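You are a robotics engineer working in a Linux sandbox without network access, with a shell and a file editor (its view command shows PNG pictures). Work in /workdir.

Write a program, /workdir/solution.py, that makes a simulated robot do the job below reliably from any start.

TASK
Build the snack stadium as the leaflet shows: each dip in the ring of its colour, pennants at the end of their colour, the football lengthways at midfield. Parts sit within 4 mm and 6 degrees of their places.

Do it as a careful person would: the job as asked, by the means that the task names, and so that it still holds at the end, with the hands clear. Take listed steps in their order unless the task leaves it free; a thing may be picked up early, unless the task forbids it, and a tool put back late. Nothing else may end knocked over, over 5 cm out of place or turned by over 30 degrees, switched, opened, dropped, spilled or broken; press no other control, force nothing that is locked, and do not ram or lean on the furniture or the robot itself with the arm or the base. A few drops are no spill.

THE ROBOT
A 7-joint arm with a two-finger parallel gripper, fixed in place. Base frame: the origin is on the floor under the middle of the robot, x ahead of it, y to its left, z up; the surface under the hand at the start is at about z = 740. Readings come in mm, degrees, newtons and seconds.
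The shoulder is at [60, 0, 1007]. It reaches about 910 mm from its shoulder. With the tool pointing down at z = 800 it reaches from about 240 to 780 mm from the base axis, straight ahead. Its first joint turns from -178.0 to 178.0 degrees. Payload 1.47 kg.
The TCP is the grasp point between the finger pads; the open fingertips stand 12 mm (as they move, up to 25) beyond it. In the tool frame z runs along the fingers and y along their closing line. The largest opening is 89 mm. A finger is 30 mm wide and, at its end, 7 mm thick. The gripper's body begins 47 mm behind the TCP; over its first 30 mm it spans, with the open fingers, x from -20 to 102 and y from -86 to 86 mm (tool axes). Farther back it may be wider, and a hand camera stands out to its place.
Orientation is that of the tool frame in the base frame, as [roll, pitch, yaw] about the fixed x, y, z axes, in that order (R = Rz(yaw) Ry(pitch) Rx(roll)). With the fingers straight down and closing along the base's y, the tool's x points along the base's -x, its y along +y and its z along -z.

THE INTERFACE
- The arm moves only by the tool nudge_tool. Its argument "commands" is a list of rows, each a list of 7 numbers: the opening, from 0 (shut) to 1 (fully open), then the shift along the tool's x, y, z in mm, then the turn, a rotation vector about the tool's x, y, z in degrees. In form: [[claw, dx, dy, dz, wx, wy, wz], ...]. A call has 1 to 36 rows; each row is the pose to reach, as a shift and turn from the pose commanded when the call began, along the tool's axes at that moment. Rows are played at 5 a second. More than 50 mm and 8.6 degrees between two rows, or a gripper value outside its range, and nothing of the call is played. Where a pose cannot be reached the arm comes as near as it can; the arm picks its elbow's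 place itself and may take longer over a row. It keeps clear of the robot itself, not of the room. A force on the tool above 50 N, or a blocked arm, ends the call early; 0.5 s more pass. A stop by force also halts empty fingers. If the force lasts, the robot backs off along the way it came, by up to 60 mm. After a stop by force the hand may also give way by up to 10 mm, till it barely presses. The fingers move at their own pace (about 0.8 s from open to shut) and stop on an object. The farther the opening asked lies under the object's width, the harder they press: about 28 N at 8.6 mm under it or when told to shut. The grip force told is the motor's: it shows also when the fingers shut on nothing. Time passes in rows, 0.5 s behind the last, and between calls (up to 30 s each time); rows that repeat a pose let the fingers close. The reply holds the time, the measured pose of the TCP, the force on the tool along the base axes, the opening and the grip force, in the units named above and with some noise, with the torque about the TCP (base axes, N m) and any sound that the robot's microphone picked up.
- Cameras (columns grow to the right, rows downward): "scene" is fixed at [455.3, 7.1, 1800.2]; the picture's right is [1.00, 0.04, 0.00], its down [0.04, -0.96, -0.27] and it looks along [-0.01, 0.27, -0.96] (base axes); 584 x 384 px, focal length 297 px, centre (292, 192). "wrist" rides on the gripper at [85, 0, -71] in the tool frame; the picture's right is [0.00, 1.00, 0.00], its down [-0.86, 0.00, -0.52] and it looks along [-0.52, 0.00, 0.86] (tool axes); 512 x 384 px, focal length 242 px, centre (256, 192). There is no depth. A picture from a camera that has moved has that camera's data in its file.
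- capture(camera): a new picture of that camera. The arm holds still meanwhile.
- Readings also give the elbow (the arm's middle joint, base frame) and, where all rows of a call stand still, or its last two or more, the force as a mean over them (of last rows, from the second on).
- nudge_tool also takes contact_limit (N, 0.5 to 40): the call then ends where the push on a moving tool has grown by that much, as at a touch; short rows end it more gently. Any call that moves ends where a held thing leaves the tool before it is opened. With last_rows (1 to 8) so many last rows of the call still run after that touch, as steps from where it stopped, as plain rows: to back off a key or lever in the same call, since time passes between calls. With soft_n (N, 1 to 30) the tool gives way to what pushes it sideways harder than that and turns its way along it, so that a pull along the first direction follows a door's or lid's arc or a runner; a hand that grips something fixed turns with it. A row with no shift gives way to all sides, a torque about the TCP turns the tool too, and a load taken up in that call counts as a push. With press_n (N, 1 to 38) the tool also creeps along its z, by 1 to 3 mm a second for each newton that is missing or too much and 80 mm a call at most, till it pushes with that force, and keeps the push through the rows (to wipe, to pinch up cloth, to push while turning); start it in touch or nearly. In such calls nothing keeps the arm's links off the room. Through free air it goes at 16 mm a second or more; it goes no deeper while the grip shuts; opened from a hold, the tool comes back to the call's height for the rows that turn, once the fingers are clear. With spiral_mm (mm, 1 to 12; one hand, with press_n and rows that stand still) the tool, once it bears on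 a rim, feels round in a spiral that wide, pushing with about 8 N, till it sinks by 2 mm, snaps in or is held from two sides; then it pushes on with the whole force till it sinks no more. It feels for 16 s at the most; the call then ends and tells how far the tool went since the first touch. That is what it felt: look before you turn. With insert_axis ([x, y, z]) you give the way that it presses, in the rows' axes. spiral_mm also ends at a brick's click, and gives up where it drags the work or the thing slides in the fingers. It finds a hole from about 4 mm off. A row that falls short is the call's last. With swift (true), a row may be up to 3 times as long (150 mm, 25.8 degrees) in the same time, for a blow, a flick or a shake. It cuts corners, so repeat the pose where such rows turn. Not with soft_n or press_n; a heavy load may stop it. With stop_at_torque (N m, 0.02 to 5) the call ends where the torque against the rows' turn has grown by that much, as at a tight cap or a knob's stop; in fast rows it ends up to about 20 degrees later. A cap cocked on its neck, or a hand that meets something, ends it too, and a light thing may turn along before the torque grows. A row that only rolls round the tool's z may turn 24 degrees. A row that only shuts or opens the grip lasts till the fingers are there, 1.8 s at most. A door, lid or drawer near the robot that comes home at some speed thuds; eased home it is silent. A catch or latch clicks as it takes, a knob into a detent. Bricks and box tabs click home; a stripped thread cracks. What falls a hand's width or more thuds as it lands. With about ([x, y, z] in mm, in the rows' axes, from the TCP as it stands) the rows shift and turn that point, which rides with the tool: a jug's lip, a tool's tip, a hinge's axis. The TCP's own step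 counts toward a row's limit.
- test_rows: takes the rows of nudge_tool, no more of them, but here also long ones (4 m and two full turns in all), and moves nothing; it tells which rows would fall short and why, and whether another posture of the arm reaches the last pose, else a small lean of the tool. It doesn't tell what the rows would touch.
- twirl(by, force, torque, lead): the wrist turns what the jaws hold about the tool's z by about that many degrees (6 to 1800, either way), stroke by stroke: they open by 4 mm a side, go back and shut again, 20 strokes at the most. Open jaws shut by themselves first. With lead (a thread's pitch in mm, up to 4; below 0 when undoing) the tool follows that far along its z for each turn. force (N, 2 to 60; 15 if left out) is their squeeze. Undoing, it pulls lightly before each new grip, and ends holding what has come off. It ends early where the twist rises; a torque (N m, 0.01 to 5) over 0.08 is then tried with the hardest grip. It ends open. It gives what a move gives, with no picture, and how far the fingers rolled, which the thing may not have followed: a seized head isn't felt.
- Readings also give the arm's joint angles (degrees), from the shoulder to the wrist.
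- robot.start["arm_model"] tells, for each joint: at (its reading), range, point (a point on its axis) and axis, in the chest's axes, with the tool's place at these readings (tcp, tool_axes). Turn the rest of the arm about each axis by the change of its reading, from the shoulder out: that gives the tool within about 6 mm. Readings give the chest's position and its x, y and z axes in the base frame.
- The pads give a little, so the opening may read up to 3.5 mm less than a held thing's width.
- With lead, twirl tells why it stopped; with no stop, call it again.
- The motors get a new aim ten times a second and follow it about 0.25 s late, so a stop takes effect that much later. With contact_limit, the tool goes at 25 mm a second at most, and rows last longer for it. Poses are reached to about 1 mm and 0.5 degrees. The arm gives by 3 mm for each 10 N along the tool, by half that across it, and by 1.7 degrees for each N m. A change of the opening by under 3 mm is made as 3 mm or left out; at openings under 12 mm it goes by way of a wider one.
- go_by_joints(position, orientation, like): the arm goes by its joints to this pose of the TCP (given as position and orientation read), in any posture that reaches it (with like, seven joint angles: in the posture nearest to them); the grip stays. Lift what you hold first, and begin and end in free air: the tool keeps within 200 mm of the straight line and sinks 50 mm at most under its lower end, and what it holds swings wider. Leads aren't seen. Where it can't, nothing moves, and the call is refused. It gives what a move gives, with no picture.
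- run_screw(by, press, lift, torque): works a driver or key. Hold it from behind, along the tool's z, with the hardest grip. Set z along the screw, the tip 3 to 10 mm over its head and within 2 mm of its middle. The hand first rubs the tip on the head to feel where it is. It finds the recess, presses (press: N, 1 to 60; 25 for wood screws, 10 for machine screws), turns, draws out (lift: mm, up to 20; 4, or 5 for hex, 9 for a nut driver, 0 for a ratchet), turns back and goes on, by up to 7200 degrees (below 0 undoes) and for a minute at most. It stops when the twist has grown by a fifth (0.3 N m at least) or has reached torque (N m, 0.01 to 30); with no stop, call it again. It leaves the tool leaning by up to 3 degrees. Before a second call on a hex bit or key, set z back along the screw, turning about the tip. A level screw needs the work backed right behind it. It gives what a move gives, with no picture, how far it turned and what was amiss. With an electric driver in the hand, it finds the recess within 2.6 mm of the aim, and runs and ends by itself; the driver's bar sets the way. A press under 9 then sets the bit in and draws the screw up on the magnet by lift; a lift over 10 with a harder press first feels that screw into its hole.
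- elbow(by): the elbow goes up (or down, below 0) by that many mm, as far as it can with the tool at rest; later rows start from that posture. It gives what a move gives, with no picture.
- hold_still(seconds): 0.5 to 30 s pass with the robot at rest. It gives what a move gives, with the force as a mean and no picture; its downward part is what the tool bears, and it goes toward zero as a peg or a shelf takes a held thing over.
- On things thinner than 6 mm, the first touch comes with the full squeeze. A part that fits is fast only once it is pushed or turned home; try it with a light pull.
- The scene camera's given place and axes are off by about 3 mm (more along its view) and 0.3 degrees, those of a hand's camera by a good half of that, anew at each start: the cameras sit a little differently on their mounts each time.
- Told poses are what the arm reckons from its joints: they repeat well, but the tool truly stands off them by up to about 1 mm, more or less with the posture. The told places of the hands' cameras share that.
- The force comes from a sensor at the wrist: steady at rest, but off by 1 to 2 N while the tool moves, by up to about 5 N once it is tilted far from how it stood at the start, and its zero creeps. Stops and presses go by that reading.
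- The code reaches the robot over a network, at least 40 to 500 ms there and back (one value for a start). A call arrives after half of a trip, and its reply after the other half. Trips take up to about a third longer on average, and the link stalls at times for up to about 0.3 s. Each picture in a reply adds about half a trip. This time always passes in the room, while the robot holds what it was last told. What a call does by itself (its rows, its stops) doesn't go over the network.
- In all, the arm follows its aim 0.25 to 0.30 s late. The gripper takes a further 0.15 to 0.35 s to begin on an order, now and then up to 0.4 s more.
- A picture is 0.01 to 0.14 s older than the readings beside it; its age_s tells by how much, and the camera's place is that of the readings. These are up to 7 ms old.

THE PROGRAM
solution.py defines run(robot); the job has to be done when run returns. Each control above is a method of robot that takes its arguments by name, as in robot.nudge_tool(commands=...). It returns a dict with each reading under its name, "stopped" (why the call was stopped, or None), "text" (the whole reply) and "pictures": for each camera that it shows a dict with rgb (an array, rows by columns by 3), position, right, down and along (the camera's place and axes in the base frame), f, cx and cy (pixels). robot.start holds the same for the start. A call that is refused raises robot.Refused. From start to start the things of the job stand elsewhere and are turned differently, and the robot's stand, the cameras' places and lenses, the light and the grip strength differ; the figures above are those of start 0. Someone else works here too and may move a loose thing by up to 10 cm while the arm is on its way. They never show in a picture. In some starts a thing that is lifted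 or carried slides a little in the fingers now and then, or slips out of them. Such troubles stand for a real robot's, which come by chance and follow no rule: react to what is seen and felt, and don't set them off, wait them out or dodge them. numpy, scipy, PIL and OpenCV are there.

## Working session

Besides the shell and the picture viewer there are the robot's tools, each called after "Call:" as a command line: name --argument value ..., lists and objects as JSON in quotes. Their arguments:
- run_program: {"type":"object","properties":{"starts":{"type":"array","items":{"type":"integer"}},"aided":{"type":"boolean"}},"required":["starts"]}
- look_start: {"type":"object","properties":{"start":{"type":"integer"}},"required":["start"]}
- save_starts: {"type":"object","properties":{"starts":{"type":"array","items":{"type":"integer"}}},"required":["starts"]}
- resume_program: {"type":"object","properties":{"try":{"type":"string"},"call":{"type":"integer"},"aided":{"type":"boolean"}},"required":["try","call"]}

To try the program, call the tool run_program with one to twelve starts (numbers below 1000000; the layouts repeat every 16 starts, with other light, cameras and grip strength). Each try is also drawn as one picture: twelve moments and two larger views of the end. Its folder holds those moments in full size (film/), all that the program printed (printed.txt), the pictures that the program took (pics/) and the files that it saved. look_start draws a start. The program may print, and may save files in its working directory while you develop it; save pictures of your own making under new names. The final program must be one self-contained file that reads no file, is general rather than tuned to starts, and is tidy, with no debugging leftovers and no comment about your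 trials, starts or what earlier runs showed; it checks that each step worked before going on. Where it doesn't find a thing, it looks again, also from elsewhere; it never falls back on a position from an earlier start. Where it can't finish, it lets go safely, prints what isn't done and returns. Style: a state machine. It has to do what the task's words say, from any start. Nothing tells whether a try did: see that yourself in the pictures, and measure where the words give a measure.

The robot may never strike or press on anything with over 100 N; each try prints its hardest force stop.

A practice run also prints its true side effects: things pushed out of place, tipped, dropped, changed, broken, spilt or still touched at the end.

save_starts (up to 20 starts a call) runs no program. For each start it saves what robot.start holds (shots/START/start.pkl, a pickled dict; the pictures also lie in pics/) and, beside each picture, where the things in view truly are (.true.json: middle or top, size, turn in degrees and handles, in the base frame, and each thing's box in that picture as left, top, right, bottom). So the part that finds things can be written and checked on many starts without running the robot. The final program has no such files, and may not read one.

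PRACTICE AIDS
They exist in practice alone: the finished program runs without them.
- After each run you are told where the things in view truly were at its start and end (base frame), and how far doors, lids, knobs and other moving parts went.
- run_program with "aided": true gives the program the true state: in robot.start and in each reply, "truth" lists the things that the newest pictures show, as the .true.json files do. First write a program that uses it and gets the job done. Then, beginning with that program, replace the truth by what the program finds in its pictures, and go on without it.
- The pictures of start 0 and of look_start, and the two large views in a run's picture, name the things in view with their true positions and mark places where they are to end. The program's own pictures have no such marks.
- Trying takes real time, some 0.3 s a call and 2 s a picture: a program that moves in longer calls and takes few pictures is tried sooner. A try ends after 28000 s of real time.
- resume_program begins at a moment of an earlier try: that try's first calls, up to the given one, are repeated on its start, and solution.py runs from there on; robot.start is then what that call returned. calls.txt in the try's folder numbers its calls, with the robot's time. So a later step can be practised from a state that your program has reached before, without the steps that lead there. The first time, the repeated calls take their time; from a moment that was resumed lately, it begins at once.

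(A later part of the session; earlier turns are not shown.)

```bash
cd /workdir && cat src/d_parts.py src/e_hunt.py src/e_world.py
```

```text
# ---------------------------------------------------------------- parts and their places

FLIP = turn("x", 180)
PADS = (0, 0, 12)


@dataclass(eq=False)
class Grip:
    tool: np.ndarray
    width: float
    cost: float
    makeshift: bool = False


@dataclass(eq=False)
class Pinch:
    """A spot of a part that may come between the pads, however it lies. Line has its y along the closing line."""
    line: np.ndarray
    width: float
    cost: float
    skew: float = 0             # how far along the line's z the two touched spots lie off it


def grips(width, heights, tilts, yaws=(0,), xs=(0,), cost=0.0):
    """Grips from above, the preferred values first. Tilt raises the camera's side about the closing line."""
    return [Grip(turn("z", yaw) @ shift(x, 0, height) @ FLIP @ about(PADS, turn("y", tilt)), width,
                 cost + 0.7 * i + 0.6 * j + 0.3 * k + 1.5 * n)
            for i, height in enumerate(heights) for j, tilt in enumerate(tilts)
            for k, x in enumerate(xs) for n, yaw in enumerate(yaws)]


def pinches(width, lines, zs, xs=(0,), ys=(0,), cost=0.0):
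    return [Pinch(shift(*point) @ line, width, cost + 0.3 * i) for line in lines for i, point in enumerate(lattice(xs, ys, zs))]


def wall_pinches():
    """By its faces, by its long edges, or across those edges at a slant."""
    slanted = [Pinch(shift(0, 0, WALL_HEIGHT / 2) @ turn("x", 90 + side * np.degrees(roll)), WALL_HEIGHT * np.cos(roll) + 6 * np.sin(roll),
                     6 * roll, WALL_HEIGHT / 2 * np.sin(roll) - 3 * np.cos(roll)) for roll in (0.3, 0.5) for side in (1, -1)]
    return pinches(6, [ACROSS_Y], (47, 11, 53, 5)) + pinches(WALL_HEIGHT, [ACROSS_Z], [WALL_HEIGHT / 2]) + slanted


@dataclass(eq=False)
class Kind:
    name: str
    shape: Shape
    period: int                 # it looks the same after this turn; 0 for a round thing
    cell: float = 2             # the grid on which it is searched
    evidence: float = 1         # how much of the usual evidence it takes to find it
    stands: float = 0           # height of its foot over the table as it is supplied
    grips: list = field(default_factory=list)
    pinches: list = field(default_factory=list)
    rests: tuple = ()           # ways to lay it on the table, each with the regrips still needed to stand it up
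    entry: float = 0            # how far over its seat it first meets what takes it
    squeeze: float = 12         # how far under its width the jaws are asked to shut
    press: float = 6            # the push that counts as a touch
    wobble: float = 0.3         # how freely it turns about the upright between the pads
    sag: float = 15             # room to leave under it on the way, in case it slides in the fingers
    tolerance: float = 3.5      # how far off its place it may seem and still be left

    @property
    def turns(self):
        return [turn("z", angle) for angle in range(0, 360, self.period or 15)]

    @property
    def twins(self):
        """Turns that leave its outline as it is, so that only its marks tell them apart."""
        if self is FOOTBALL:
            return [about((0, 0, FOOTBALL_AXIS), turn("x", angle)) for angle in range(0, 360, 6)]
        return [np.eye(4)] + [about(self.shape.middle[:3, 3], FLIP)] * bool(self.shape.marks)


TILTS = (0, 10, 20, 28, 35, 42, -10, -20)
ACROSS_X, ACROSS_Y, ACROSS_Z = turn("z", 90), np.eye(4), turn("x", 90)
UPRIGHT = ((0, np.eye(4)),)
ON_SIDE = ((1, turn("y", 90)), (1, turn("y", -90)))
ON_FACE = ((2, turn("x", 90)), (2, turn("x", -90)))

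BOARD = Kind("board", board_shape(), 360, cell=8)
LEAFLET = Kind("leaflet", leaflet_shape(), 100, cell=8, evidence=0.7)       # it stands facing the robot, give or take 50 degrees
HOLDER = Kind("pennant holder", holder_shape(), 180, cell=3)
RACK_BAY = rack_bay_shape()
DIPS = {colour: Kind(colour + " dip", dip_shape(colour), 0, entry=6, squeeze=5, press=4, sag=0,
                     grips=grips(50, (35, 39), (0, 10, 20, 30, -10)), rests=UPRIGHT + ON_SIDE,
                     pinches=pinches(49, [ACROSS_Y], (27, 22)) + pinches(35.5, [ACROSS_Z], [18], cost=2)) for colour in RINGS}
GOAL = Kind("goal post", goal_shape(), 180, entry=12.4, rests=UPRIGHT + ON_SIDE + ((1.3, turn("x", 73)),),
            grips=grips(12, (72, 78), TILTS, yaws=(90,)) + grips(64, (80, 88), TILTS, cost=5),
            pinches=pinches(9, [ACROSS_Y, ACROSS_X], (36, 30, 42)) + pinches(28, [ACROSS_Y, ACROSS_X], [12], cost=1)
            + pinches(64, [ACROSS_Y], [65], xs=(3, -3), cost=1) + pinches(12, [ACROSS_X], [65], cost=1))
FOOTBALL = Kind("football", football_shape(), 180, evidence=1.6, entry=1, squeeze=5.4, press=3, wobble=2, sag=0, tolerance=2.3,
                grips=grips(43.4, (29, 32), (0, 10, 20, 30, -10)),
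                rests=[(abs(roll) / 60, turn("x", roll)) for roll in (0, 60, -60, 120, -120)],
                pinches=pinches(43.4, [turn("x", roll) for roll in range(0, 180, 10)], [FOOTBALL_AXIS]))
TOWER = Kind("tower", tower_shape(), 90, entry=30.3, grips=grips(36, (66, 73), TILTS), rests=UPRIGHT + ON_SIDE,
             pinches=pinches(36, [ACROSS_Y], (45, 30, 58, 17)) + pinches(75, [ACROSS_Z], [37.5], cost=2))
LONG_WALL = Kind("long wall", wall_shape(137.6), 180, cell=3, stands=8, entry=TOWER_HEIGHT, sag=24, rests=ON_FACE, pinches=wall_pinches(),
                 grips=grips(6, (54, 58, 62, 66), (22, 15, 30, 5, 42, -15, -25), xs=(20, 12))
                 + grips(6, (58, 62, 66), (15, 22, 5, 30), xs=(36,), cost=3))
SHORT_WALL = Kind("short wall", wall_shape(97.6), 180, cell=3, stands=8, entry=TOWER_HEIGHT, sag=20, rests=ON_FACE, pinches=wall_pinches(),
                  grips=grips(6, (54, 58, 62, 65), (8, 15, 0, 25, 40, -15, -25), xs=(15, 20, 26, 33))
                  + grips(6, (56, 62), (35, 25, 45), xs=(-30, -42), cost=7) + grips(6, (56, 62), (-15, -25), xs=(42,), cost=7))
SCOREBOARD = Kind("scoreboard", scoreboard_shape(), 180, entry=14, tolerance=2.3, grips=grips(22, (50, 56), TILTS),
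                  rests=UPRIGHT + ON_SIDE + ON_FACE,
                  pinches=pinches(22, [ACROSS_Y], (36, 24), xs=(0, 20, -20)) + pinches(54, [ACROSS_Z], [27], xs=(0, 15, -15)))
PENNANTS = {colour: Kind(colour + " pennant", pennant_shape(colour), 360, stands=6, entry=23, wobble=4,
                         grips=grips(12.2, (79, 85), TILTS, yaws=(0, 180)), rests=ON_FACE,
                         pinches=pinches(12, [turn("z", roll) for roll in range(0, 180, 6)], (50, 44, 38, 70, 25)))
            for colour in ("blue", "orange")}
WALLS = (LONG_WALL, SHORT_WALL)


@dataclass(eq=False)
class Slot:
    step: int
    kind: Kind
    seat: np.ndarray
    attempts: int = 0

    def __str__(self):
        return "the {} at ({:.0f}, {:.0f}) on the board".format(self.kind.name, *self.seat[:2, 3])


def leaflet_steps():
    """Every part's seat on the board, whose x runs from the blue end to the orange one, in the leaflet's order."""
    slots = [Slot(2, DIPS[colour], shift(x, y, DECK + 0.5)) for colour, (x, y) in RINGS.items()]
    slots += [Slot(3, GOAL, shift(x, y, DECK + 0.5)) for x, y in GOAL_PEGS]
    slots += [Slot(4, FOOTBALL, shift(0, 0, DECK + 0.5))]
    slots += [Slot(5, TOWER, shift(x, y, DECK)) for x, y in CORNERS]
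    slots += [Slot(6, LONG_WALL, shift(0, y, DECK)) for y in (110, -110)]
    slots += [Slot(6, SHORT_WALL, flat(x, 0, DECK, 90)) for x in (150, -150)]
    slots += [Slot(7, SCOREBOARD, shift(0, 110, DECK + WALL_HEIGHT - SCOREBOARD.entry))]
    for x, y in CORNERS:
        kind = PENNANTS["orange" if x > 0 else "blue"]
        slots.append(Slot(8, kind, flat(x, y, DECK + TOWER_HEIGHT - kind.entry, 0 if x > 0 else 180)))
    return slots
# ---------------------------------------------------------------- finding a part that has tumbled

VIEWPOINTS = unit(np.array([(np.sqrt(1 - z * z) * np.cos(2.4 * k), np.sqrt(1 - z * z) * np.sin(2.4 * k), z)
                            for k, z in enumerate(np.linspace(-0.995, 0.995, 200))], np.float32))
EDGE_POINTS, COAT_POINTS = 40, 24


@lru_cache(None)
def aspects(shape):
    """What shows of the thing from each of the viewpoints: edge points, the same moved along their edges, and coated spots."""
    random, points, coats = np.random.default_rng(0), [], []
    for direction in VIEWPOINTS:
        eye = shape.middle[:3, 3] + 330 * direction
        edges, along = shape.outline(eye)
        shown = np.flatnonzero(~hidden(edges, eye, [(shape, np.eye(4))], -0.2) & (abs(along @ direction) < 0.9))
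        shown = shown[np.linspace(0, len(shown) - 1, EDGE_POINTS).astype(int)]
        around = unit(np.cross(direction, np.eye(3)))[:, None] * np.array([-1.5, 1.5])[:, None]
        inner = np.all([hidden(shape.skin + side - 200 * direction, eye + 1e4 * direction, [(shape, np.eye(4))], 0) for side in around.reshape(-1, 3)], 0)
        front = ~hidden(shape.skin, eye, [(shape, np.eye(4))], -0.2)
        weights = front * (0.05 + inner)
        spots = shape.skin[random.choice(len(weights), COAT_POINTS, p=weights / weights.sum())]
        points.append(np.r_[edges[shown], edges[shown] + along[shown], spots])
        coats.append(np.searchsorted(list(shape.coats.values())[1:], spots[:, 2]))
    return np.pad(points, ((0, 0), (0, 0), (0, 1)), constant_values=1).transpose(0, 2, 1).astype(np.float32), np.array(coats)


class Hunt:
    """Rates many poses of one thing at once, by its edges and its coats in several pictures."""

    def __init__(self, shape, pictures, known, terrain):
        self.shape, self.pictures, self.terrain, self.layers = shape, pictures, terrain, []
        corners = shape.corners[ConvexHull(shape.corners).vertices]
        self.probes = np.r_[corners[::len(corners) // 25 + 1], shape.skin[::len(shape.skin) // 25 + 1]]
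        for picture in pictures:
            free = picture.clear.copy()
            for other, at in known:
                for corners, _ in other.solids:
                    if apply(inv(picture.camera) @ at, corners)[:, 2].min() > 20:
                        cv2.fillConvexPoly(free, cv2.convexHull(picture.project(apply(at, corners)).round().astype(np.int32)), 0)
            free = cv2.erode(free, np.ones((3, 3)))
            tensor = edge_tensor(picture.image)
            edges = tensor[..., :2] * (free / (cv2.GaussianBlur(tensor[..., 2], (0, 0), 1) + 150))[..., None]
            coats = [likeness(picture.tints, paint) * free for paint in shape.coats]
            self.layers.append(np.dstack([free, edges, *coats]).astype(np.float32))

    def focus(self, blur):
        self.maps = [cv2.GaussianBlur(layers, (0, 0), blur).reshape(-1, layers.shape[2]) for layers in self.layers]

    def rate(self, poses):
        points, coats = aspects(self.shape)
        poses, n = poses.astype(np.float32), EDGE_POINTS
        middles = (poses @ self.shape.middle[:, 3].astype(np.float32))[:, :3]
        edge, coat, seen = np.zeros((3, len(poses)), np.float32)
        for picture, maps in zip(self.pictures, self.maps):
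            aspect = (((picture.eye.astype(np.float32) - middles)[:, None] @ poses[:, :3, :3])[:, 0] @ VIEWPOINTS.T).argmax(1)
            q = (picture.lens @ inv(picture.camera)[:3]).astype(np.float32) @ poses @ points[aspect]
            u, v = (q[:, k] / np.maximum(q[:, 2], 1) for k in (0, 1))
            du, dv = u[:, n:2 * n] - u[:, :n], v[:, n:2 * n] - v[:, :n]
            height, width = picture.clear.shape
            cells = ((v + 0.5).clip(0, height - 1).astype(np.int32) * width + (u + 0.5).clip(0, width - 1).astype(np.int32)) * maps.shape[1]
            free, cosine, sine = (maps.take(cells[:, :n] + k) for k in range(3))
            edge += (((dv * dv - du * du) * cosine - 2 * du * dv * sine) / (du * du + dv * dv + 1e-6)).mean(1)
            coat += maps.take(cells[:, 2 * n:] + 3 + coats[aspect]).mean(1)
            seen += free.mean(1)
        return edge.clip(0) * (coat + 0.05 * seen) / (seen + 1) ** 2

    def scattered(self, random, count, point, spread):
        """Poses all round the point: lying on the table, or dropped in any turn onto what stands there."""
        rests, chances = self.shape.rests
        askew = random.random(count) < 0.45
        steps = np.zeros((count, 6))
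        steps[:, :2], steps[:, 5] = point[:2] + random.normal(0, spread, (count, 2)), random.uniform(-180, 180, count)
        poses = twists(steps) @ rests[random.choice(len(rests), count, p=chances)]
        poses[askew] = poses[askew] @ twists(random.normal(0, 1, (askew.sum(), 6)) * (0, 0, 0, 30, 30, 30))
        poses = poses @ inv(self.shape.middle)
        on_table, on_top = (-gaps.min(1) for gaps in self.clearances(poses))
        poses[:, 2, 3] += on_table + (on_top - on_table) * random.uniform(-0.7, 1.7, count).clip(0, 1)
        return poses

    def clearances(self, poses):
        """How high points of the thing are over the table, and over what stands on it."""
        points = self.probes @ poses[:, :3, :3].transpose(0, 2, 1) + poses[:, None, :3, 3]
        i, j = np.moveaxis(self.terrain.cells(points), -1, 0)
        return points[..., 2] - self.terrain.floor, points[..., 2] - self.terrain.maps[0][i, j] + 1

    def worth(self, poses):
        """The rating, less for poses that sink into the table or hang over everything."""
        over_table, over_all = (gaps.min(1) for gaps in self.clearances(poses))
        return self.rate(poses) / (1 + (over_table.clip(None, 0) / 4) ** 2 + (over_all.clip(0) / 12) ** 2)

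    def candidates(self, point, spread, most=12):
        """Distinct likely poses near the point: the best of many random ones, each bettered by small random steps."""
        random, middle = np.random.default_rng(len(self.pictures)), self.shape.middle
        size = norm(apply(inv(middle), self.shape.corners), axis=1).max()
        poses = np.concatenate([self.scattered(random, 10000, point, spread) for _ in range(5 + int(spread / 4))])
        for blur, count, stride, rounds in ((2.5, 4000, 4, 12), (1.8, 1200, 3, 25), (1.0, 300, 1.5, 40)):
            self.focus(blur)
            scores = np.concatenate([self.worth(part) for part in np.array_split(poses, len(poses) // 4000 + 1)])
            best = np.argsort(-scores)[:count]
            poses, scores = poses[best], scores[best]
            for _ in range(rounds):
                steps = random.normal(0, stride, (count, 6)) * (random.random((count, 6)) < 0.5) * np.repeat([1, 90 / size], 3)
                tried = poses @ middle @ twists(steps) @ inv(middle)
                tried_scores = self.worth(tried)
                better = tried_scores > scores
                poses[better], scores[better] = tried[better], tried_scores[better]
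        chosen = []
        for at in poses[np.argsort(-scores)]:
            if len(chosen) < most and all(self.shape.unlike(at, other) > 4 for other in chosen):
                chosen.append(at)
        return chosen
# ---------------------------------------------------------------- what stands where

NOMINAL_TABLE = 740.0
ON_TABLE = (4, 4, 0.6, 0.15, 0.15, 5)


class Thing:
    """One thing. Its pose is kept relative to the board once it stands on it, and is None while it is lost."""

    def __init__(self, kind):
        self.kind, self.shape = kind, kind.shape
        self.base = self.local = self.last_seen = self.slot = None
        self.unsure, self.misses = False, 0

    @property
    def at(self):
        return self.local if self.base is None or self.local is None else self.base.last_seen @ self.local

    @property
    def seen(self):
        return self.last_seen if self.at is None else self.at

    @property
    def centre(self):
        return self.seen[:3] @ self.shape.middle[:, 3]

    @property
    def tumbled(self):
        return self.at[2, 2] < np.cos(np.radians(9))

    def put(self, at, base=None, unsure=False):
        self.base, self.last_seen, self.unsure, self.misses = base, at, unsure, 0
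        self.local = at if base is None else inv(base.last_seen) @ at

    def lose(self):
        self.last_seen = self.seen
        self.base = self.local = self.slot = None
        self.unsure = False


class Terrain:
    """The height of everything on the table, grown by each of three margins."""

    CELL, HALF, MARGINS = 2, 800, (2, 6, 14)

    def __init__(self, bodies, middle, floor):
        self.corner, self.floor = middle[:2] - self.HALF, floor
        heights = np.zeros((2 * self.HALF // self.CELL,) * 2, np.float32)
        for shape, at in bodies:
            for corners, planes in shape.solids:
                cells = self.cells(apply(at, corners))
                grid = lattice(*(range(low, high + 1) for low, high in zip(cells.min(0), cells.max(0))))
                planes = planes @ inv(at)
                slack = 1.0 - (grid * self.CELL + self.corner) @ planes[:, :2].T - planes[:, 3]
                rising = planes[:, 2] > -1e-3
                top = (slack[:, rising] / planes[rising, 2].clip(1e-3)).min(1)
                foot = (slack[:, ~rising] / planes[~rising, 2]).max(1, initial=-1e9)
                keep = top > np.maximum(foot, floor)
                np.maximum.at(heights, tuple(grid[keep].astype(int).T), top[keep] - 1.0)
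        self.maps = [np.maximum(cv2.dilate(heights, cv2.getStructuringElement(cv2.MORPH_ELLIPSE, (margin + 1,) * 2)) + margin, floor + 1)
                     for margin in self.MARGINS]

    def cells(self, points):
        return np.round((points[..., :2] - self.corner) / self.CELL).astype(int).clip(0, 2 * self.HALF // self.CELL - 1)

    def rise(self, points):
        """How far the points would have to rise to keep each margin."""
        i, j = self.cells(points).T
        return [(heights[i, j] - points[:, 2]).max() for heights in self.maps]


class World:
    def __init__(self, slots, middle):
        self.middle, self.ground = middle, shift(*middle)
        self.board, self.rack, self.footprints = Thing(BOARD), [], []
        kinds = sorted((slot.kind for slot in slots), key=lambda kind: -np.ptp(kind.shape.corners, axis=0).max())
        self.things = [self.board, Thing(LEAFLET), Thing(HOLDER)] + [Thing(kind) for kind in kinds]

    @property
    def table(self):
        return self.ground[2, 3]

    def level(self, T, height=0.0):
        """The pose, set upright at this height over the table."""
        T = inv(self.ground) @ T
        return self.ground @ flat(T[0, 3], T[1, 3], height, bearing(T[:3, 0]))

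    def standing(self, thing, at):
        """The nearest pose in which the thing stands upright on the table, on the board or as it is supplied."""
        return self.level(at, min((0, DECK, thing.kind.stands), key=lambda z: abs(self.table + z - at[2, 3])))

    def bodies(self, *without):
        return self.rack + [(thing.shape, thing.at) for thing in self.things if thing.at is not None and thing not in without]

    def terrain(self, *without):
        ghosts = [(thing.shape, thing.last_seen) for thing in self.lost() if thing.last_seen is not None and thing not in without]
        return Terrain(self.bodies(*without) + ghosts, self.middle, self.table)

    def inland(self, points):
        """How far the points lie within the part of the table that is known to be there: that between the things found on it."""
        sides = ConvexHull(np.concatenate(self.footprints)[:, :2]).equations
        return -(points[..., :2] @ sides[:, :2].T + sides[:, 2]).max(-1)

    def free_spots(self, terrain, shoulder, most=6):
        """Roomy spots within easy reach, each with a cost."""
        grid = self.middle[:2] + lattice(span(-600, 600, 15), span(-600, 600, 15))
        grid = grid[self.inland(grid) > 25]
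        empty = (terrain.maps[0] < self.table + 1.5).astype(np.uint8)
        room = terrain.CELL * cv2.distanceTransform(empty, cv2.DIST_L2, 5)[tuple(terrain.cells(grid).T)]
        costs = 0.06 * (100 - room).clip(0) + 0.015 * (abs(norm(grid - shoulder[:2], axis=1) - 470) - 70).clip(0)
        spots = []
        for i in np.argsort(costs):
            if len(spots) < most and all(norm(grid[i] - spot) > 70 for _, spot in spots):
                spots.append((costs[i], grid[i]))
        return spots

    def lost(self):
        return [thing for thing in self.things if thing.at is None]

    def overlaps(self, shape, at):
        points = apply(at, shape.skin[::3])
        return any((other.depth(apply(inv(there), points)) > -2).mean() > 0.35 for other, there in self.bodies())

    def measure(self, thing, start, pictures, spread=ON_TABLE, reaches=(5, 3, 2, 1.5, 1.5), prior=None):
        """Fit the thing in the pictures; returns the fit and how well its paint matches there."""
        others = self.bodies(thing)
        found = fit(thing.shape, start, pictures, spread, others, reaches=reaches, prior=prior)
        if found.support < 0.75 and found.count >= 25 and 2 <= spread[0] <= 5:
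            moves = start @ scatter(x=2 * spread[0], y=2 * spread[1], yaw=4 * bool(thing.kind.period)) @ inv(start)
            start = seek(thing.shape, start if prior is None else prior, pictures, moves, others)
            other = fit(thing.shape, start, pictures, spread, others, reaches=(2.5, 1.5, 1.5))
            found = other if other.support > found.support + 0.1 else found
        return found, paint_match(thing.shape, found.at, pictures, others)

    def find(self, things, pictures, middle, half):
        """Search the pictures for these lost things, within a square around middle. What was missed before needs less evidence."""
        sweeps = {}
        for kind in dict.fromkeys(thing.kind for thing in things):
            wanted = [thing for thing in things if thing.kind is kind]
            sweep = sweeps.setdefault(kind.cell, Sweep(pictures, middle, half, kind.cell))
            rest = flat(0, 0, self.table + kind.stands, bearing(self.middle) - 90 - kind.period / 2)
            spread = ON_TABLE if kind.cell < 4 else (16, 16, 3, 0.6, 0.6, 20)
            vacant = (pair for pair in sweep.candidates(kind.shape, rest, kind.period) if not self.overlaps(kind.shape, pair[1]))
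            ranked, needed = [], kind.evidence * 0.88 ** min(wanted[0].misses, 2)
            for score, start in islice(vacant, 2 * len(wanted) + 4):
                start = self.level(start, kind.stands)
                if kind in PENNANTS.values():
                    start = max((start @ turn("z", yaw) for yaw in range(0, 360, 10)),
                                key=lambda T: paint_match(kind.shape, T, pictures))
                found, paint = self.measure(wanted[0], start, pictures, spread, (kind.cell + 2, 4, 3, 2, 1.5))
                if found.support > 0.42 * needed and found.support * paint > 0.2 * needed:
                    ranked.append((score * found.support * paint, found.at))
            for _, at in sorted(ranked, key=lambda entry: -entry[0]):
                if wanted and not self.overlaps(kind.shape, at):
                    wanted.pop().put(self.level(at, kind.stands))
                    self.footprints.append(apply(at, kind.shape.corners[kind.shape.corners[:, 2] < 3] if kind not in WALLS else [(0, 0, 0)]))
                    if kind in WALLS and len(self.rack) < 4:
                        self.rack.append((RACK_BAY, self.level(at)))

    def hunt(self, thing, pictures, point, spread, guess=None):
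        """The thing's pose around the point, however it lies, or None. A guess settles what the marks leave open."""
        shape, others = thing.shape, self.bodies(thing)
        known = [(other.shape, other.at) for other in self.things
                 if other.at is not None and other is not thing and other.kind not in (BOARD, HOLDER)]
        hunt = Hunt(shape, pictures, known, self.terrain(thing))

        def best_of(starts):
            fits = [fit(shape, start, pictures, (4, 4, 4, 5, 5, 5), others, start @ shape.middle, (3, 2, 1.5, 1.5)) for start in starts]
            worths = hunt.worth(np.array([found.at for found in fits]))
            return max(zip(fits, worths), key=lambda pair: pair[0].support ** 3 * pair[1] * min(pair[0].count, 300))

        found, _ = best_of(hunt.candidates(point, spread) + ([] if guess is None else [guess]))
        lengthways = np.eye(3)[np.ptp(shape.corners, axis=0).argmax()]
        found, worth = best_of([found.at @ shift(*mm * lengthways) for mm in (-8, -4, 0, 4, 8)])
        if found.support < 0.5 or found.count < 60 or worth < 0.07 or self.inland(found.at[:3, 3]) < -250:
            return None
        twins = found.at @ np.array(thing.kind.twins)
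        marks = np.array([mark_match(shape, at, pictures, others) for at in twins])
        if thing.kind in WALLS and np.ptp(marks) < 0.15:
            return None
        at = twins[np.argmax(marks + (0 if guess is None else 0.05 * twins[:, :3, 2] @ guess[:3, 2]))]
        standing, over_table = self.standing(thing, at), apply(inv(self.ground) @ at, shape.corners)[:, 2].min()
        return standing if max(gap(standing, at)) < 4 else raised(at, -over_table * (over_table < 2))

    def anchor(self, picture):
        """Correct the picture's camera pose by where the board shows in it."""
        found, _ = self.measure(self.board, self.board.at, [picture], (2, 2, 0.3, 0.1, 0.1, 0.5))
        if found.support > 0.5:
            picture.camera = self.board.at @ inv(found.at) @ picture.camera

    def unmoved(self, thing, pictures):
        """Whether the pictures fail to show that the thing has left its place."""
        found = fit(thing.shape, thing.at, pictures, (1.5, 1.5, 1, 0.3, 0.3, 1.5), self.bodies(thing), reaches=(2.5, 1.5))
        return found.count < 25 or found.support > 0.45

    def confirm(self, thing, pictures):
        """Refresh where the thing stands. False where the pictures show that it is gone, None where they can't tell."""
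        standing = self.standing(thing, thing.at)
        if thing.base is not None:
            found, paint = self.measure(thing, thing.at, pictures, (0.6, 0.6, 0.3, 0.2, 0.2, 1.5), (2.5, 1.5, 1.5))
        elif max(gap(standing, thing.at)) < 4 or not thing.kind.grips:
            found, paint = self.measure(thing, thing.at, pictures, prior=standing)
        else:
            found, paint = fit(thing.shape, thing.at, pictures, (1, 1, 0.3, 0.5, 0.5, 1), self.bodies(thing), shift(*thing.centre)), 1
        if found.count < 25:
            return None
        if found.support < 0.4:
            return False if found.support < 0.25 or paint < 0.3 else None
        thing.put(found.at, thing.base)
        return True
```

```bash
cd /workdir && sed -n 295,330p src/b_shapes.py && sed -n 1,12p src/c_vision.py && cat src/f_arm.py src/g_plan.py
```

```text
WRIST = np.concatenate([circle(r, z, n=60) for r, z in ((100, -207), (124, -247), (100, -290))])


def fingertip(opening):
    """How far the fingertips stand beyond the TCP."""
    return np.sqrt(3025 - (opening / 2 - 9) ** 2) - 29.9


def fingers_shape(opening):
    """Fingers and their links in the tool frame."""
    s = Shape(5)
    tip, pad = fingertip(opening), opening / 2
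    elbow = np.interp(opening, [12, 89], [58, 86]), np.interp(opening, [12, 50, 89], [-42, -50, -68])
    for side in (1, -1):
        def level(half, y0, y1, z):
            return rectangle(half, (y1 - y0) / 2, z, 0, side * (y0 + y1) / 2)
        s.solid(level(15, pad, pad + 7, tip), level(15, pad, pad + 7, tip - 13))
        s.solid(level(15, pad, pad + 13, tip - 13), level(15, pad, pad + 13, tip - 40))
        s.solid(level(15, pad + 2, pad + 13, tip - 40), level(15, pad + 2, pad + 33, tip - 58), level(15, pad + 2, pad + 33, tip - 68))
        s.solid(level(8, pad + 20, pad + 33, tip - 56), level(8, 30, elbow[0], elbow[1] + 4), level(8, 30, elbow[0], elbow[1] - 15))
    return s


@lru_cache(None)
def hand_shape(opening):
    """Fingers, body, wrist and camera in the tool frame."""
    s = fingers_shape(opening)
    s.box(21, 50, -78, -47, edges=False)
    s.box(47, 50, -150, -78, -9, edges=False)
    s.box(48, 48, -200, -150, edges=False)
    s.box(17, 14, -98, -65, 91, edges=False)
    s.skin = np.r_[s.skin, WRIST]
    return s
# ---------------------------------------------------------------- vision

PAINTS = {"red": (120, 45, 38), "green": (106, 123, 54), "yellow": (168, 130, 37), "white": (181, 176, 166),
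          "grass": (50, 101, 53), "blue": (44, 68, 128), "orange": (178, 88, 36), "wood": (168, 144, 105),
          "brown": (87, 50, 33), "slate": (76, 77, 77), "black": (50, 48, 47), "paper": (150, 148, 137),
          "crowd": (130, 128, 126), "lemon": (168, 130, 24)}
QUARTER = np.array([[0, 1], [-1, 0]])


def tint(rgb):
    """Two ratios of colour, which light and shade hardly change, and the brightness."""
    r, g, b = np.log(np.moveaxis(np.asarray(rgb, np.float32), -1, 0).clip(0) + 15)
# ---------------------------------------------------------------- the arm

FULL_OPENING = 89.0
WRIST_BEHIND, WRIST_ASIDE, ARM_LENGTH = 247.0, 76.0, 648.0


class Interrupted(Exception):
    """A move ended before its goal."""


def eased(curve, mm, degrees):
    """Poses along curve(0..1) that start and end gently and lie no farther apart than this."""
    probes = [curve(s) for s in np.linspace(0, 1, 17)]
    steps = np.array([gap(a, b) for a, b in zip(probes, probes[1:])]) / (mm, degrees)
    way = np.r_[0, np.cumsum(steps.max(1) + 1e-6)]
    t = np.linspace(0, 1, int(np.ceil(1.5 * way[-1])) + 1)[1:]
    return [curve(s) for s in np.interp(way[-1] * (t - np.sin(2 * np.pi * t) / (4 * np.pi)), way, np.linspace(0, 1, 17))]


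def straight(start, goal, mm=30, degrees=6):
    step = untwist(inv(start) @ goal)
    return eased(lambda s: start @ twist(s * step), mm, degrees)


def spaced(start, poses):
    """The poses, with more between those that lie too far apart for a row."""
    result = []
    for a, b in zip([start] + poses, poses):
        step = untwist(inv(a) @ b)
        count = int(max(norm(step[:3]) / 47, norm(step[3:]) / 7.7)) + 1
        result += [a @ twist(step * (k + 1) / count) for k in range(count)]
    return result


class Arm:
    def __init__(self, robot):
        self.robot = robot
        self.read(robot.start)
        self.aim, self.claw, self.idle = self.at, self.opening, self.force
        self.shoulder = robot.start["chest position"] + np.array(robot.start["arm_model"]["point"][1]) @ np.array(robot.start["chest axes"])
        self.told_mount = inv(self.at) @ told_camera(robot.start["pictures"]["wrist"])
        self.mount = np.eye(4)

    def read(self, reply):
        self.at = pose(reply["position"], Rotation.from_euler("xyz", reply["orientation"], degrees=True).as_matrix())
        self.opening, self.stopped, self.joints = reply["opening"], reply["stopped"], reply["joint angles"]
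        self.force, self.torque = np.array(reply["ft_force"]), np.array(reply["ft_torque"])

    def rows(self, poses):
        """The poses as rows from the aim; their rotation vectors run on smoothly past a half turn."""
        steps = [np.zeros(6)]
        for T in poses:
            step = untwist(inv(self.aim) @ T)
            other = np.r_[step[:3], step[3:] - 360 * unit(step[3:])]
            steps.append(min(step, other, key=lambda option: norm(option - steps[-1])))
        return [[float(np.clip(self.claw / FULL_OPENING, 0, 1)), *step.tolist()] for step in steps[1:]]

    def play(self, poses, touch=None):
        """Run through the poses. Returns whether a push of touch newtons ended the move."""
        limits, poses = {} if touch is None else {"contact_limit": touch}, spaced(self.aim, poses)
        while poses:
            count = next((i for i, T in enumerate(poses[:36]) if i and gap(self.aim, T)[1] > 165), 36)
            part, poses = poses[:count], poses[count:]
            self.read(self.robot.nudge_tool(commands=self.rows(part), **limits))
            if touch and "as much as was asked" in (self.stopped or ""):
                way = [a @ twist(s * untwist(inv(a) @ b)) for a, b in zip([self.aim] + part, part) for s in np.linspace(0, 1, 16)]
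                self.aim = min(way, key=lambda T: np.hypot(*gap(T, self.at)))
                return True
            distance, angle = gap(self.at, part[-1])
            if self.stopped or distance > 8 or angle > 3:
                self.aim = self.at
                raise Interrupted(self.stopped or "the arm fell short")
            self.aim = part[-1]
        return False

    def press(self, newtons, seconds):
        """Creep straight down till the push is this strong, and give way to what pushes sideways."""
        rows = self.rows([self.aim] * int(min(5 * seconds, 36)))
        self.read(self.robot.nudge_tool(commands=rows, press_n=max(1.0, float(newtons + self.idle[2])), insert_axis=(-self.aim[2, :3]).tolist(),
                                        soft_n=1 + min(float(norm(self.idle[:2])), 5)))
        self.aim = self.at

    def settle(self, poses):
        """Run through the poses in free air and come to rest; the reading then trims the reckoned aim."""
        self.play(poses + poses[-1:] * 3)
        error, self.idle = untwist(inv(self.aim) @ self.at), self.force
        self.aim = self.aim @ twist(error * (1.0 if norm(error[:3]) > 1.5 else 0.4))

    def rest(self):
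        self.play([self.aim] * 3)

    def set_jaws(self, opening):
        self.claw = opening
        self.play([self.aim] * 4)

    @property
    def wound(self):
        """Whether upper arm or forearm have rolled far over, or the wrist has bent the other way."""
        return abs(self.joints[2]) > 60 or abs(self.joints[4]) > 90 or self.joints[5] < 0

    def straighten(self, goal):
        """Go by the joints to the goal, into the plain posture."""
        angles = Rotation.from_matrix(goal[:3, :3]).as_euler("xyz", degrees=True)
        like = [float(self.polar(goal)[0]), -15, 0, 115, 0, 80, 0]
        self.read(self.robot.go_by_joints(position=goal[:3, 3].tolist(), orientation=angles.tolist(), like=like))
        self.aim = self.at

    def look(self):
        """A wrist picture, placed by the hand's own reading so that what is seen and what is done agree."""
        shot = self.robot.capture(camera="wrist")["pictures"]["wrist"]
        tool = pose(self.at[:3, 3], (told_camera(shot) @ inv(self.told_mount))[:3, :3])
        return Picture(shot, tool @ self.told_mount @ self.mount, tool, self.opening)

    def polar(self, T):
        """Azimuth, radius and height about the shoulder, spin from the outward direction, and the hand's lean."""
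        hand, offset = T @ FLIP, T[:3, 3] - self.shoulder
        lean = swing(hand[2, :3], UP)
        spin = wrap(bearing((hand @ inv(lean))[:3, 0]) - bearing(offset))
        return np.r_[bearing(offset), norm(offset[:2]), T[2, 3], spin, untwist(lean)[3:5]]

    def unpolar(self, q):
        return flat(*self.shoulder[:2], q[2], q[0]) @ flat(q[1], 0, 0, q[3]) @ twist(np.r_[0, 0, 0, q[4:], 0]) @ FLIP

    def slack(self, T):
        """How much reach is to spare at this pose."""
        d = apply(inv(T), self.shoulder) + (0, 0, WRIST_BEHIND)
        return ARM_LENGTH - np.hypot(d[2], norm(d[:2]) - WRIST_ASIDE)

    def wrist_room(self, T):
        """How much room is to spare between the wrist and the robot's own column."""
        return (apply(T, (0, 0, -WRIST_BEHIND)) - self.shoulder)[:2] @ unit((T[:3, 3] - self.shoulder)[:2]) - 150

    def route(self, start, goal, terrain, points, lowest, margin=8, pace=42):
        """Up, round the shoulder and down, so that the points (tool frame) pass over everything."""
        a, b = self.polar(start), self.polar(goal)
        s = np.linspace(0, 1, 41)
        needs = []
        for q in a + np.outer(s, b - a):
            placed = apply(self.unpolar(q), points)
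            needs.append(q[2] + max(0, terrain.rise(placed)[-1] + margin, lowest - placed[:, 2].min()))
        needs = np.maximum(needs, np.maximum(np.r_[needs[1:], 0], np.r_[0, needs[:-1]]))
        heights = np.minimum(np.maximum.accumulate(needs), np.maximum.accumulate(needs[::-1])[::-1])
        heights = (heights - abs(s - s[:, None]) * max(gap(start, goal)[0], 100)).max(1)

        def over(t):
            q = a + t * (b - a)
            q[2] = np.interp(t, s, heights)
            return self.unpolar(q)

        return straight(start, over(0), 0.7 * pace) + eased(over, pace, 7.5) + straight(over(1), goal, 0.7 * pace)

    def reaches(self, poses):
        """Whether the robot says that it can follow these poses."""
        chosen = [poses[round(i)] for i in np.linspace(0, len(poses) - 1, min(36, len(poses)))]
        try:
            return not self.robot.test_rows(commands=self.rows(chosen)).get("would fall short")
        except self.robot.Refused:
            return False
# ---------------------------------------------------------------- choosing a grip

FACINGS = [turn("y", angle) @ turn("z", spin) for angle in range(0, 360, 15) for spin in (0, 180)]


@dataclass
class Stance:
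    """How the hand stands to a thing: which of the thing's like sides it faces, its lean, and its opening."""
    cost: float
    turned: np.ndarray
    lean: np.ndarray
    opening: float
    back: float = 0             # how far the open hand has to draw back along its fingers before it can rise


@dataclass
class Plan:
    cost: float
    thing: Thing
    slot: Slot
    grip: Grip
    pick: Stance
    place: Stance
    rest: np.ndarray = None     # where the part is to be put down, if not in its seat


def level(tool):
    return tool[2, 2] > -0.1


def hand_rise(terrain, tool, opening):
    """How far the hand would have to rise to keep each margin. A level hand is only used with the wrist bulging upward."""
    points = apply(tool, hand_shape(round(opening)).skin)
    if level(tool):
        points[-len(WRIST):, 2] = points[-len(WRIST):, 2].clip(tool[2, 3] - 55)
    return terrain.rise(points)


def crowding(terrain, tool, grip, opening):
    """The cost of having the hand here, both open and shut; infinite where it would touch something."""
    rise = np.max([hand_rise(terrain, tool, w) for w in (opening, grip.width)], 0)
    return np.inf if rise[0] > 0 else 4.0 * (rise[1] > 0) + 1.0 * (rise[2] > 0)


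def slant(tool):
    """The cost of holding the hand this far from upright."""
    degrees = np.degrees(np.arccos(np.clip(-tool[2, 2], -1, 1)))
    return 0.004 * max(0, degrees - 35) ** 2 if degrees < 94 else np.inf


def stances(arm, terrain, at, turns, grip, leans=(0,)):
    """The two best ways to have this grip on a thing at this pose, which may be turned in any of these ways."""
    options = []
    for turned in turns:
        for angle in leans if slant(at @ turned @ grip.tool) < np.inf else ():
            lean = about(PADS, turn("x", angle))
            tool = at @ turned @ grip.tool @ lean
            slack = min(arm.slack(tool), arm.slack(shift(0, 0, 130) @ tool))
            if level(tool) and tool[:2, 2] @ unit(tool[:2, 3] - arm.shoulder[:2]) > 0.45:
                break
            if slack < 8:
                continue
            _, radius, _, spin, *_ = arm.polar(tool)
            if abs(spin) < 170 and arm.wrist_room(tool) > -40:
                cost = slant(tool) + 0.6 * abs(angle) + 0.08 * max(0, 35 - slack) + 0.05 * max(0, -arm.wrist_room(tool))
                cost += 0.004 * abs(spin) + 0.08 * max(0, abs(spin) - np.interp(radius, [200, 320], [40, 125]))
                openings = [min(grip.width + room + 0.6 * abs(angle), FULL_OPENING) for room in (20, 14, 9)]
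                options.append(min((Stance(cost + 0.8 * i + crowding(terrain, tool, grip, opening), turned, lean, opening)
                                    for i, opening in enumerate(openings)), key=lambda stance: stance.cost))
            break
    return sorted((stance for stance in options if stance.cost < np.inf), key=lambda stance: stance.cost)[:2]


def grazes(shape, held, opening, margin):
    """Whether the hand comes this near to a part that stands so in the tool frame."""
    return hand_shape(round(opening)).depth(apply(held, shape.skin)).max() > -margin


def drawn_back(terrain, shape, at, tool, opening):
    """How far the open hand has to draw back along its fingers before it can rise clear of the part; None if it can't."""
    for back in range(0, 90, 8):
        T = tool @ shift(0, 0, -back)
        if grazes(shape, inv(T) @ at, opening, 1) or hand_rise(terrain, T, opening)[0] > 0:
            return None
        if not any(grazes(shape, inv(raised(T, mm)) @ at, opening, 3) for mm in range(8, 200, 6)):
            return back
    return None


def plans(arm, world, thing, slots):
    """Ways to take the thing to one of the slots with one of its own grips."""
    terrain, kind = world.terrain(thing), thing.kind
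    for grip in kind.grips:
        picks = stances(arm, terrain, thing.at, kind.turns, grip, (0, 4, -4, 8, -8, 12, -12, 16, -16))
        for slot in slots if picks else ():
            for pick, place in product(picks, stances(arm, terrain, world.board.at @ slot.seat, kind.turns, grip)):
                yield Plan(grip.cost + pick.cost + place.cost, thing, slot, grip, pick, place)


def makeshift_grips(terrain, thing):
    """Every pinch from every side, with as much of the pads on the part as the fingertips' room allows."""
    for turned, pinch in product(thing.kind.turns, thing.kind.pinches):
        at, tip = thing.at @ turned, fingertip(pinch.width)
        slope, tips = abs((at @ pinch.line)[2, 1]), lattice([-15, 15], np.outer((1, -1), pinch.width / 2 + np.array([0, 7])).ravel(), [tip])
        for facing in FACINGS if slope < 0.65 else ():
            rising, skew = (at @ pinch.line @ facing)[2, :3], pinch.skew * facing[2, :3] * np.sign(facing[2, 2])
            for share in (0, 0.4, 0.65, 0.8, 0.9) if rising[2] < -0.25 else ():
                tool = pinch.line @ facing @ shift(*skew) @ shift(15 * share * np.clip(4 * rising[0], -1, 1), 0, 11 * (1 - share) - tip)
                if terrain.rise(apply(at @ tool, tips))[0] <= 0:
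                    yield turned, Grip(tool, pinch.width, pinch.cost + 10 * slope + 4 * share, True)


def perches(arm, world, terrain, kind, slots):
    """A wall can be laid across a tower's top, where a level hand gets at both its faces beside the tower."""
    onward = sorted(((grip.cost + place.cost, grip) for grip, slot in product(kind.grips, slots) if abs(grip.tool[0, 3]) > 26
                     for place in stances(arm, terrain, world.board.at @ slot.seat, kind.turns, grip)[:1]), key=lambda pair: pair[0])
    distinct = list({grip: cost for cost, grip in reversed(onward)}.items())[:-9:-1]
    for _, lying in ON_FACE:
        places = []
        for (x, y), yaw, along in product(CORNERS, range(0, 360, 18), (10, -10)):
            at = world.board.at @ flat(x, y, DECK + TOWER_HEIGHT + 4, yaw) @ shift(along, 0, 0) @ lying @ inv(kind.shape.middle)
            if terrain.rise(apply(raised(at, 2), kind.shape.skin))[0] <= 0:
                costs = (cost + pick.cost for grip, cost in distinct for pick in stances(arm, terrain, at, kind.turns, grip))
                places += [(0.7 * cost, at, None) for cost in islice(costs, 1)]
        yield 0, places


def resting_places(arm, world, terrain, kind, slots):
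    """Groups of (cost, pose, slot) in which a part may be put down; each comes with the regrips that it leaves to do."""
    if kind in WALLS:
        yield from perches(arm, world, terrain, kind, slots)
    if kind in PENNANTS.values():
        yield 0, [(3.0 * bool(yaw), world.board.at @ slot.seat @ turn("z", yaw), slot) for slot in slots for yaw in range(0, 360, 20)]
    spots = world.free_spots(terrain, arm.shoulder)
    for regrips, lying in kind.rests:
        lying = lying @ inv(kind.shape.middle)
        poses = [(cost, world.level(flat(*spot, 0, yaw), -apply(lying, kind.shape.corners)[:, 2].min()) @ lying)
                 for cost, spot in spots for yaw in range(0, 360, 30)]
        yield regrips, [(cost + 4 * max(0, at[:2, 2] @ unit(at[:2, 3] - arm.shoulder[:2])), at, None) for cost, at in poses]


def rightings(arm, world, thing, slots):
    """Ways to take a part that lies anyhow, and to put it down so that it is nearer to standing; the likeliest come first."""
    terrain, kind, freshest = world.terrain(thing), thing.kind, min(slots, key=lambda slot: slot.attempts)
    groups = [(regrips, [place for place in places if terrain.rise(apply(raised(place[1], 2), kind.shape.skin))[0] <= 0 or place[2]])
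              for regrips, places in resting_places(arm, world, terrain, kind, slots)]
    options = [(8 + 12 * regrips + grip.cost + 5 * abs((places[0][1] @ grip.tool)[2, 1]), turned, grip, places)
               for turned, grip in makeshift_grips(terrain, thing) for regrips, places in groups if places]
    options = [(cost + slant(thing.at @ turned @ grip.tool) + slant(places[0][1] @ grip.tool), cost, turned, grip, places)
               for cost, turned, grip, places in options]
    for guess, cost, turned, grip, places in sorted(options, key=lambda option: option[0]):
        lowest = apply(places[0][1] @ grip.tool, hand_shape(round(grip.width)).corners)[:, 2].min()
        picks = stances(arm, terrain, thing.at, [turned], grip) if guess < np.inf and lowest > world.table + 1 else []
        from_camera = norm(apply(inv(grip.tool), kind.shape.skin) - arm.told_mount[:3, 3], axis=1).min()
        if picks and from_camera > 22 and not grazes(kind.shape, inv(grip.tool), grip.width + 4, 0.5):
            found = []
            for extra, at, slot in places:
                seat = at if slot is None else world.board.at @ slot.seat
                found += [Plan(cost + picks[0].cost + extra + place.cost, thing, slot or freshest, grip, picks[0], place, None if slot else at)
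                          for place in stances(arm, terrain, seat, [inv(seat) @ at], grip)]
            yield from sorted(found, key=lambda plan: plan.cost)[:3]
```

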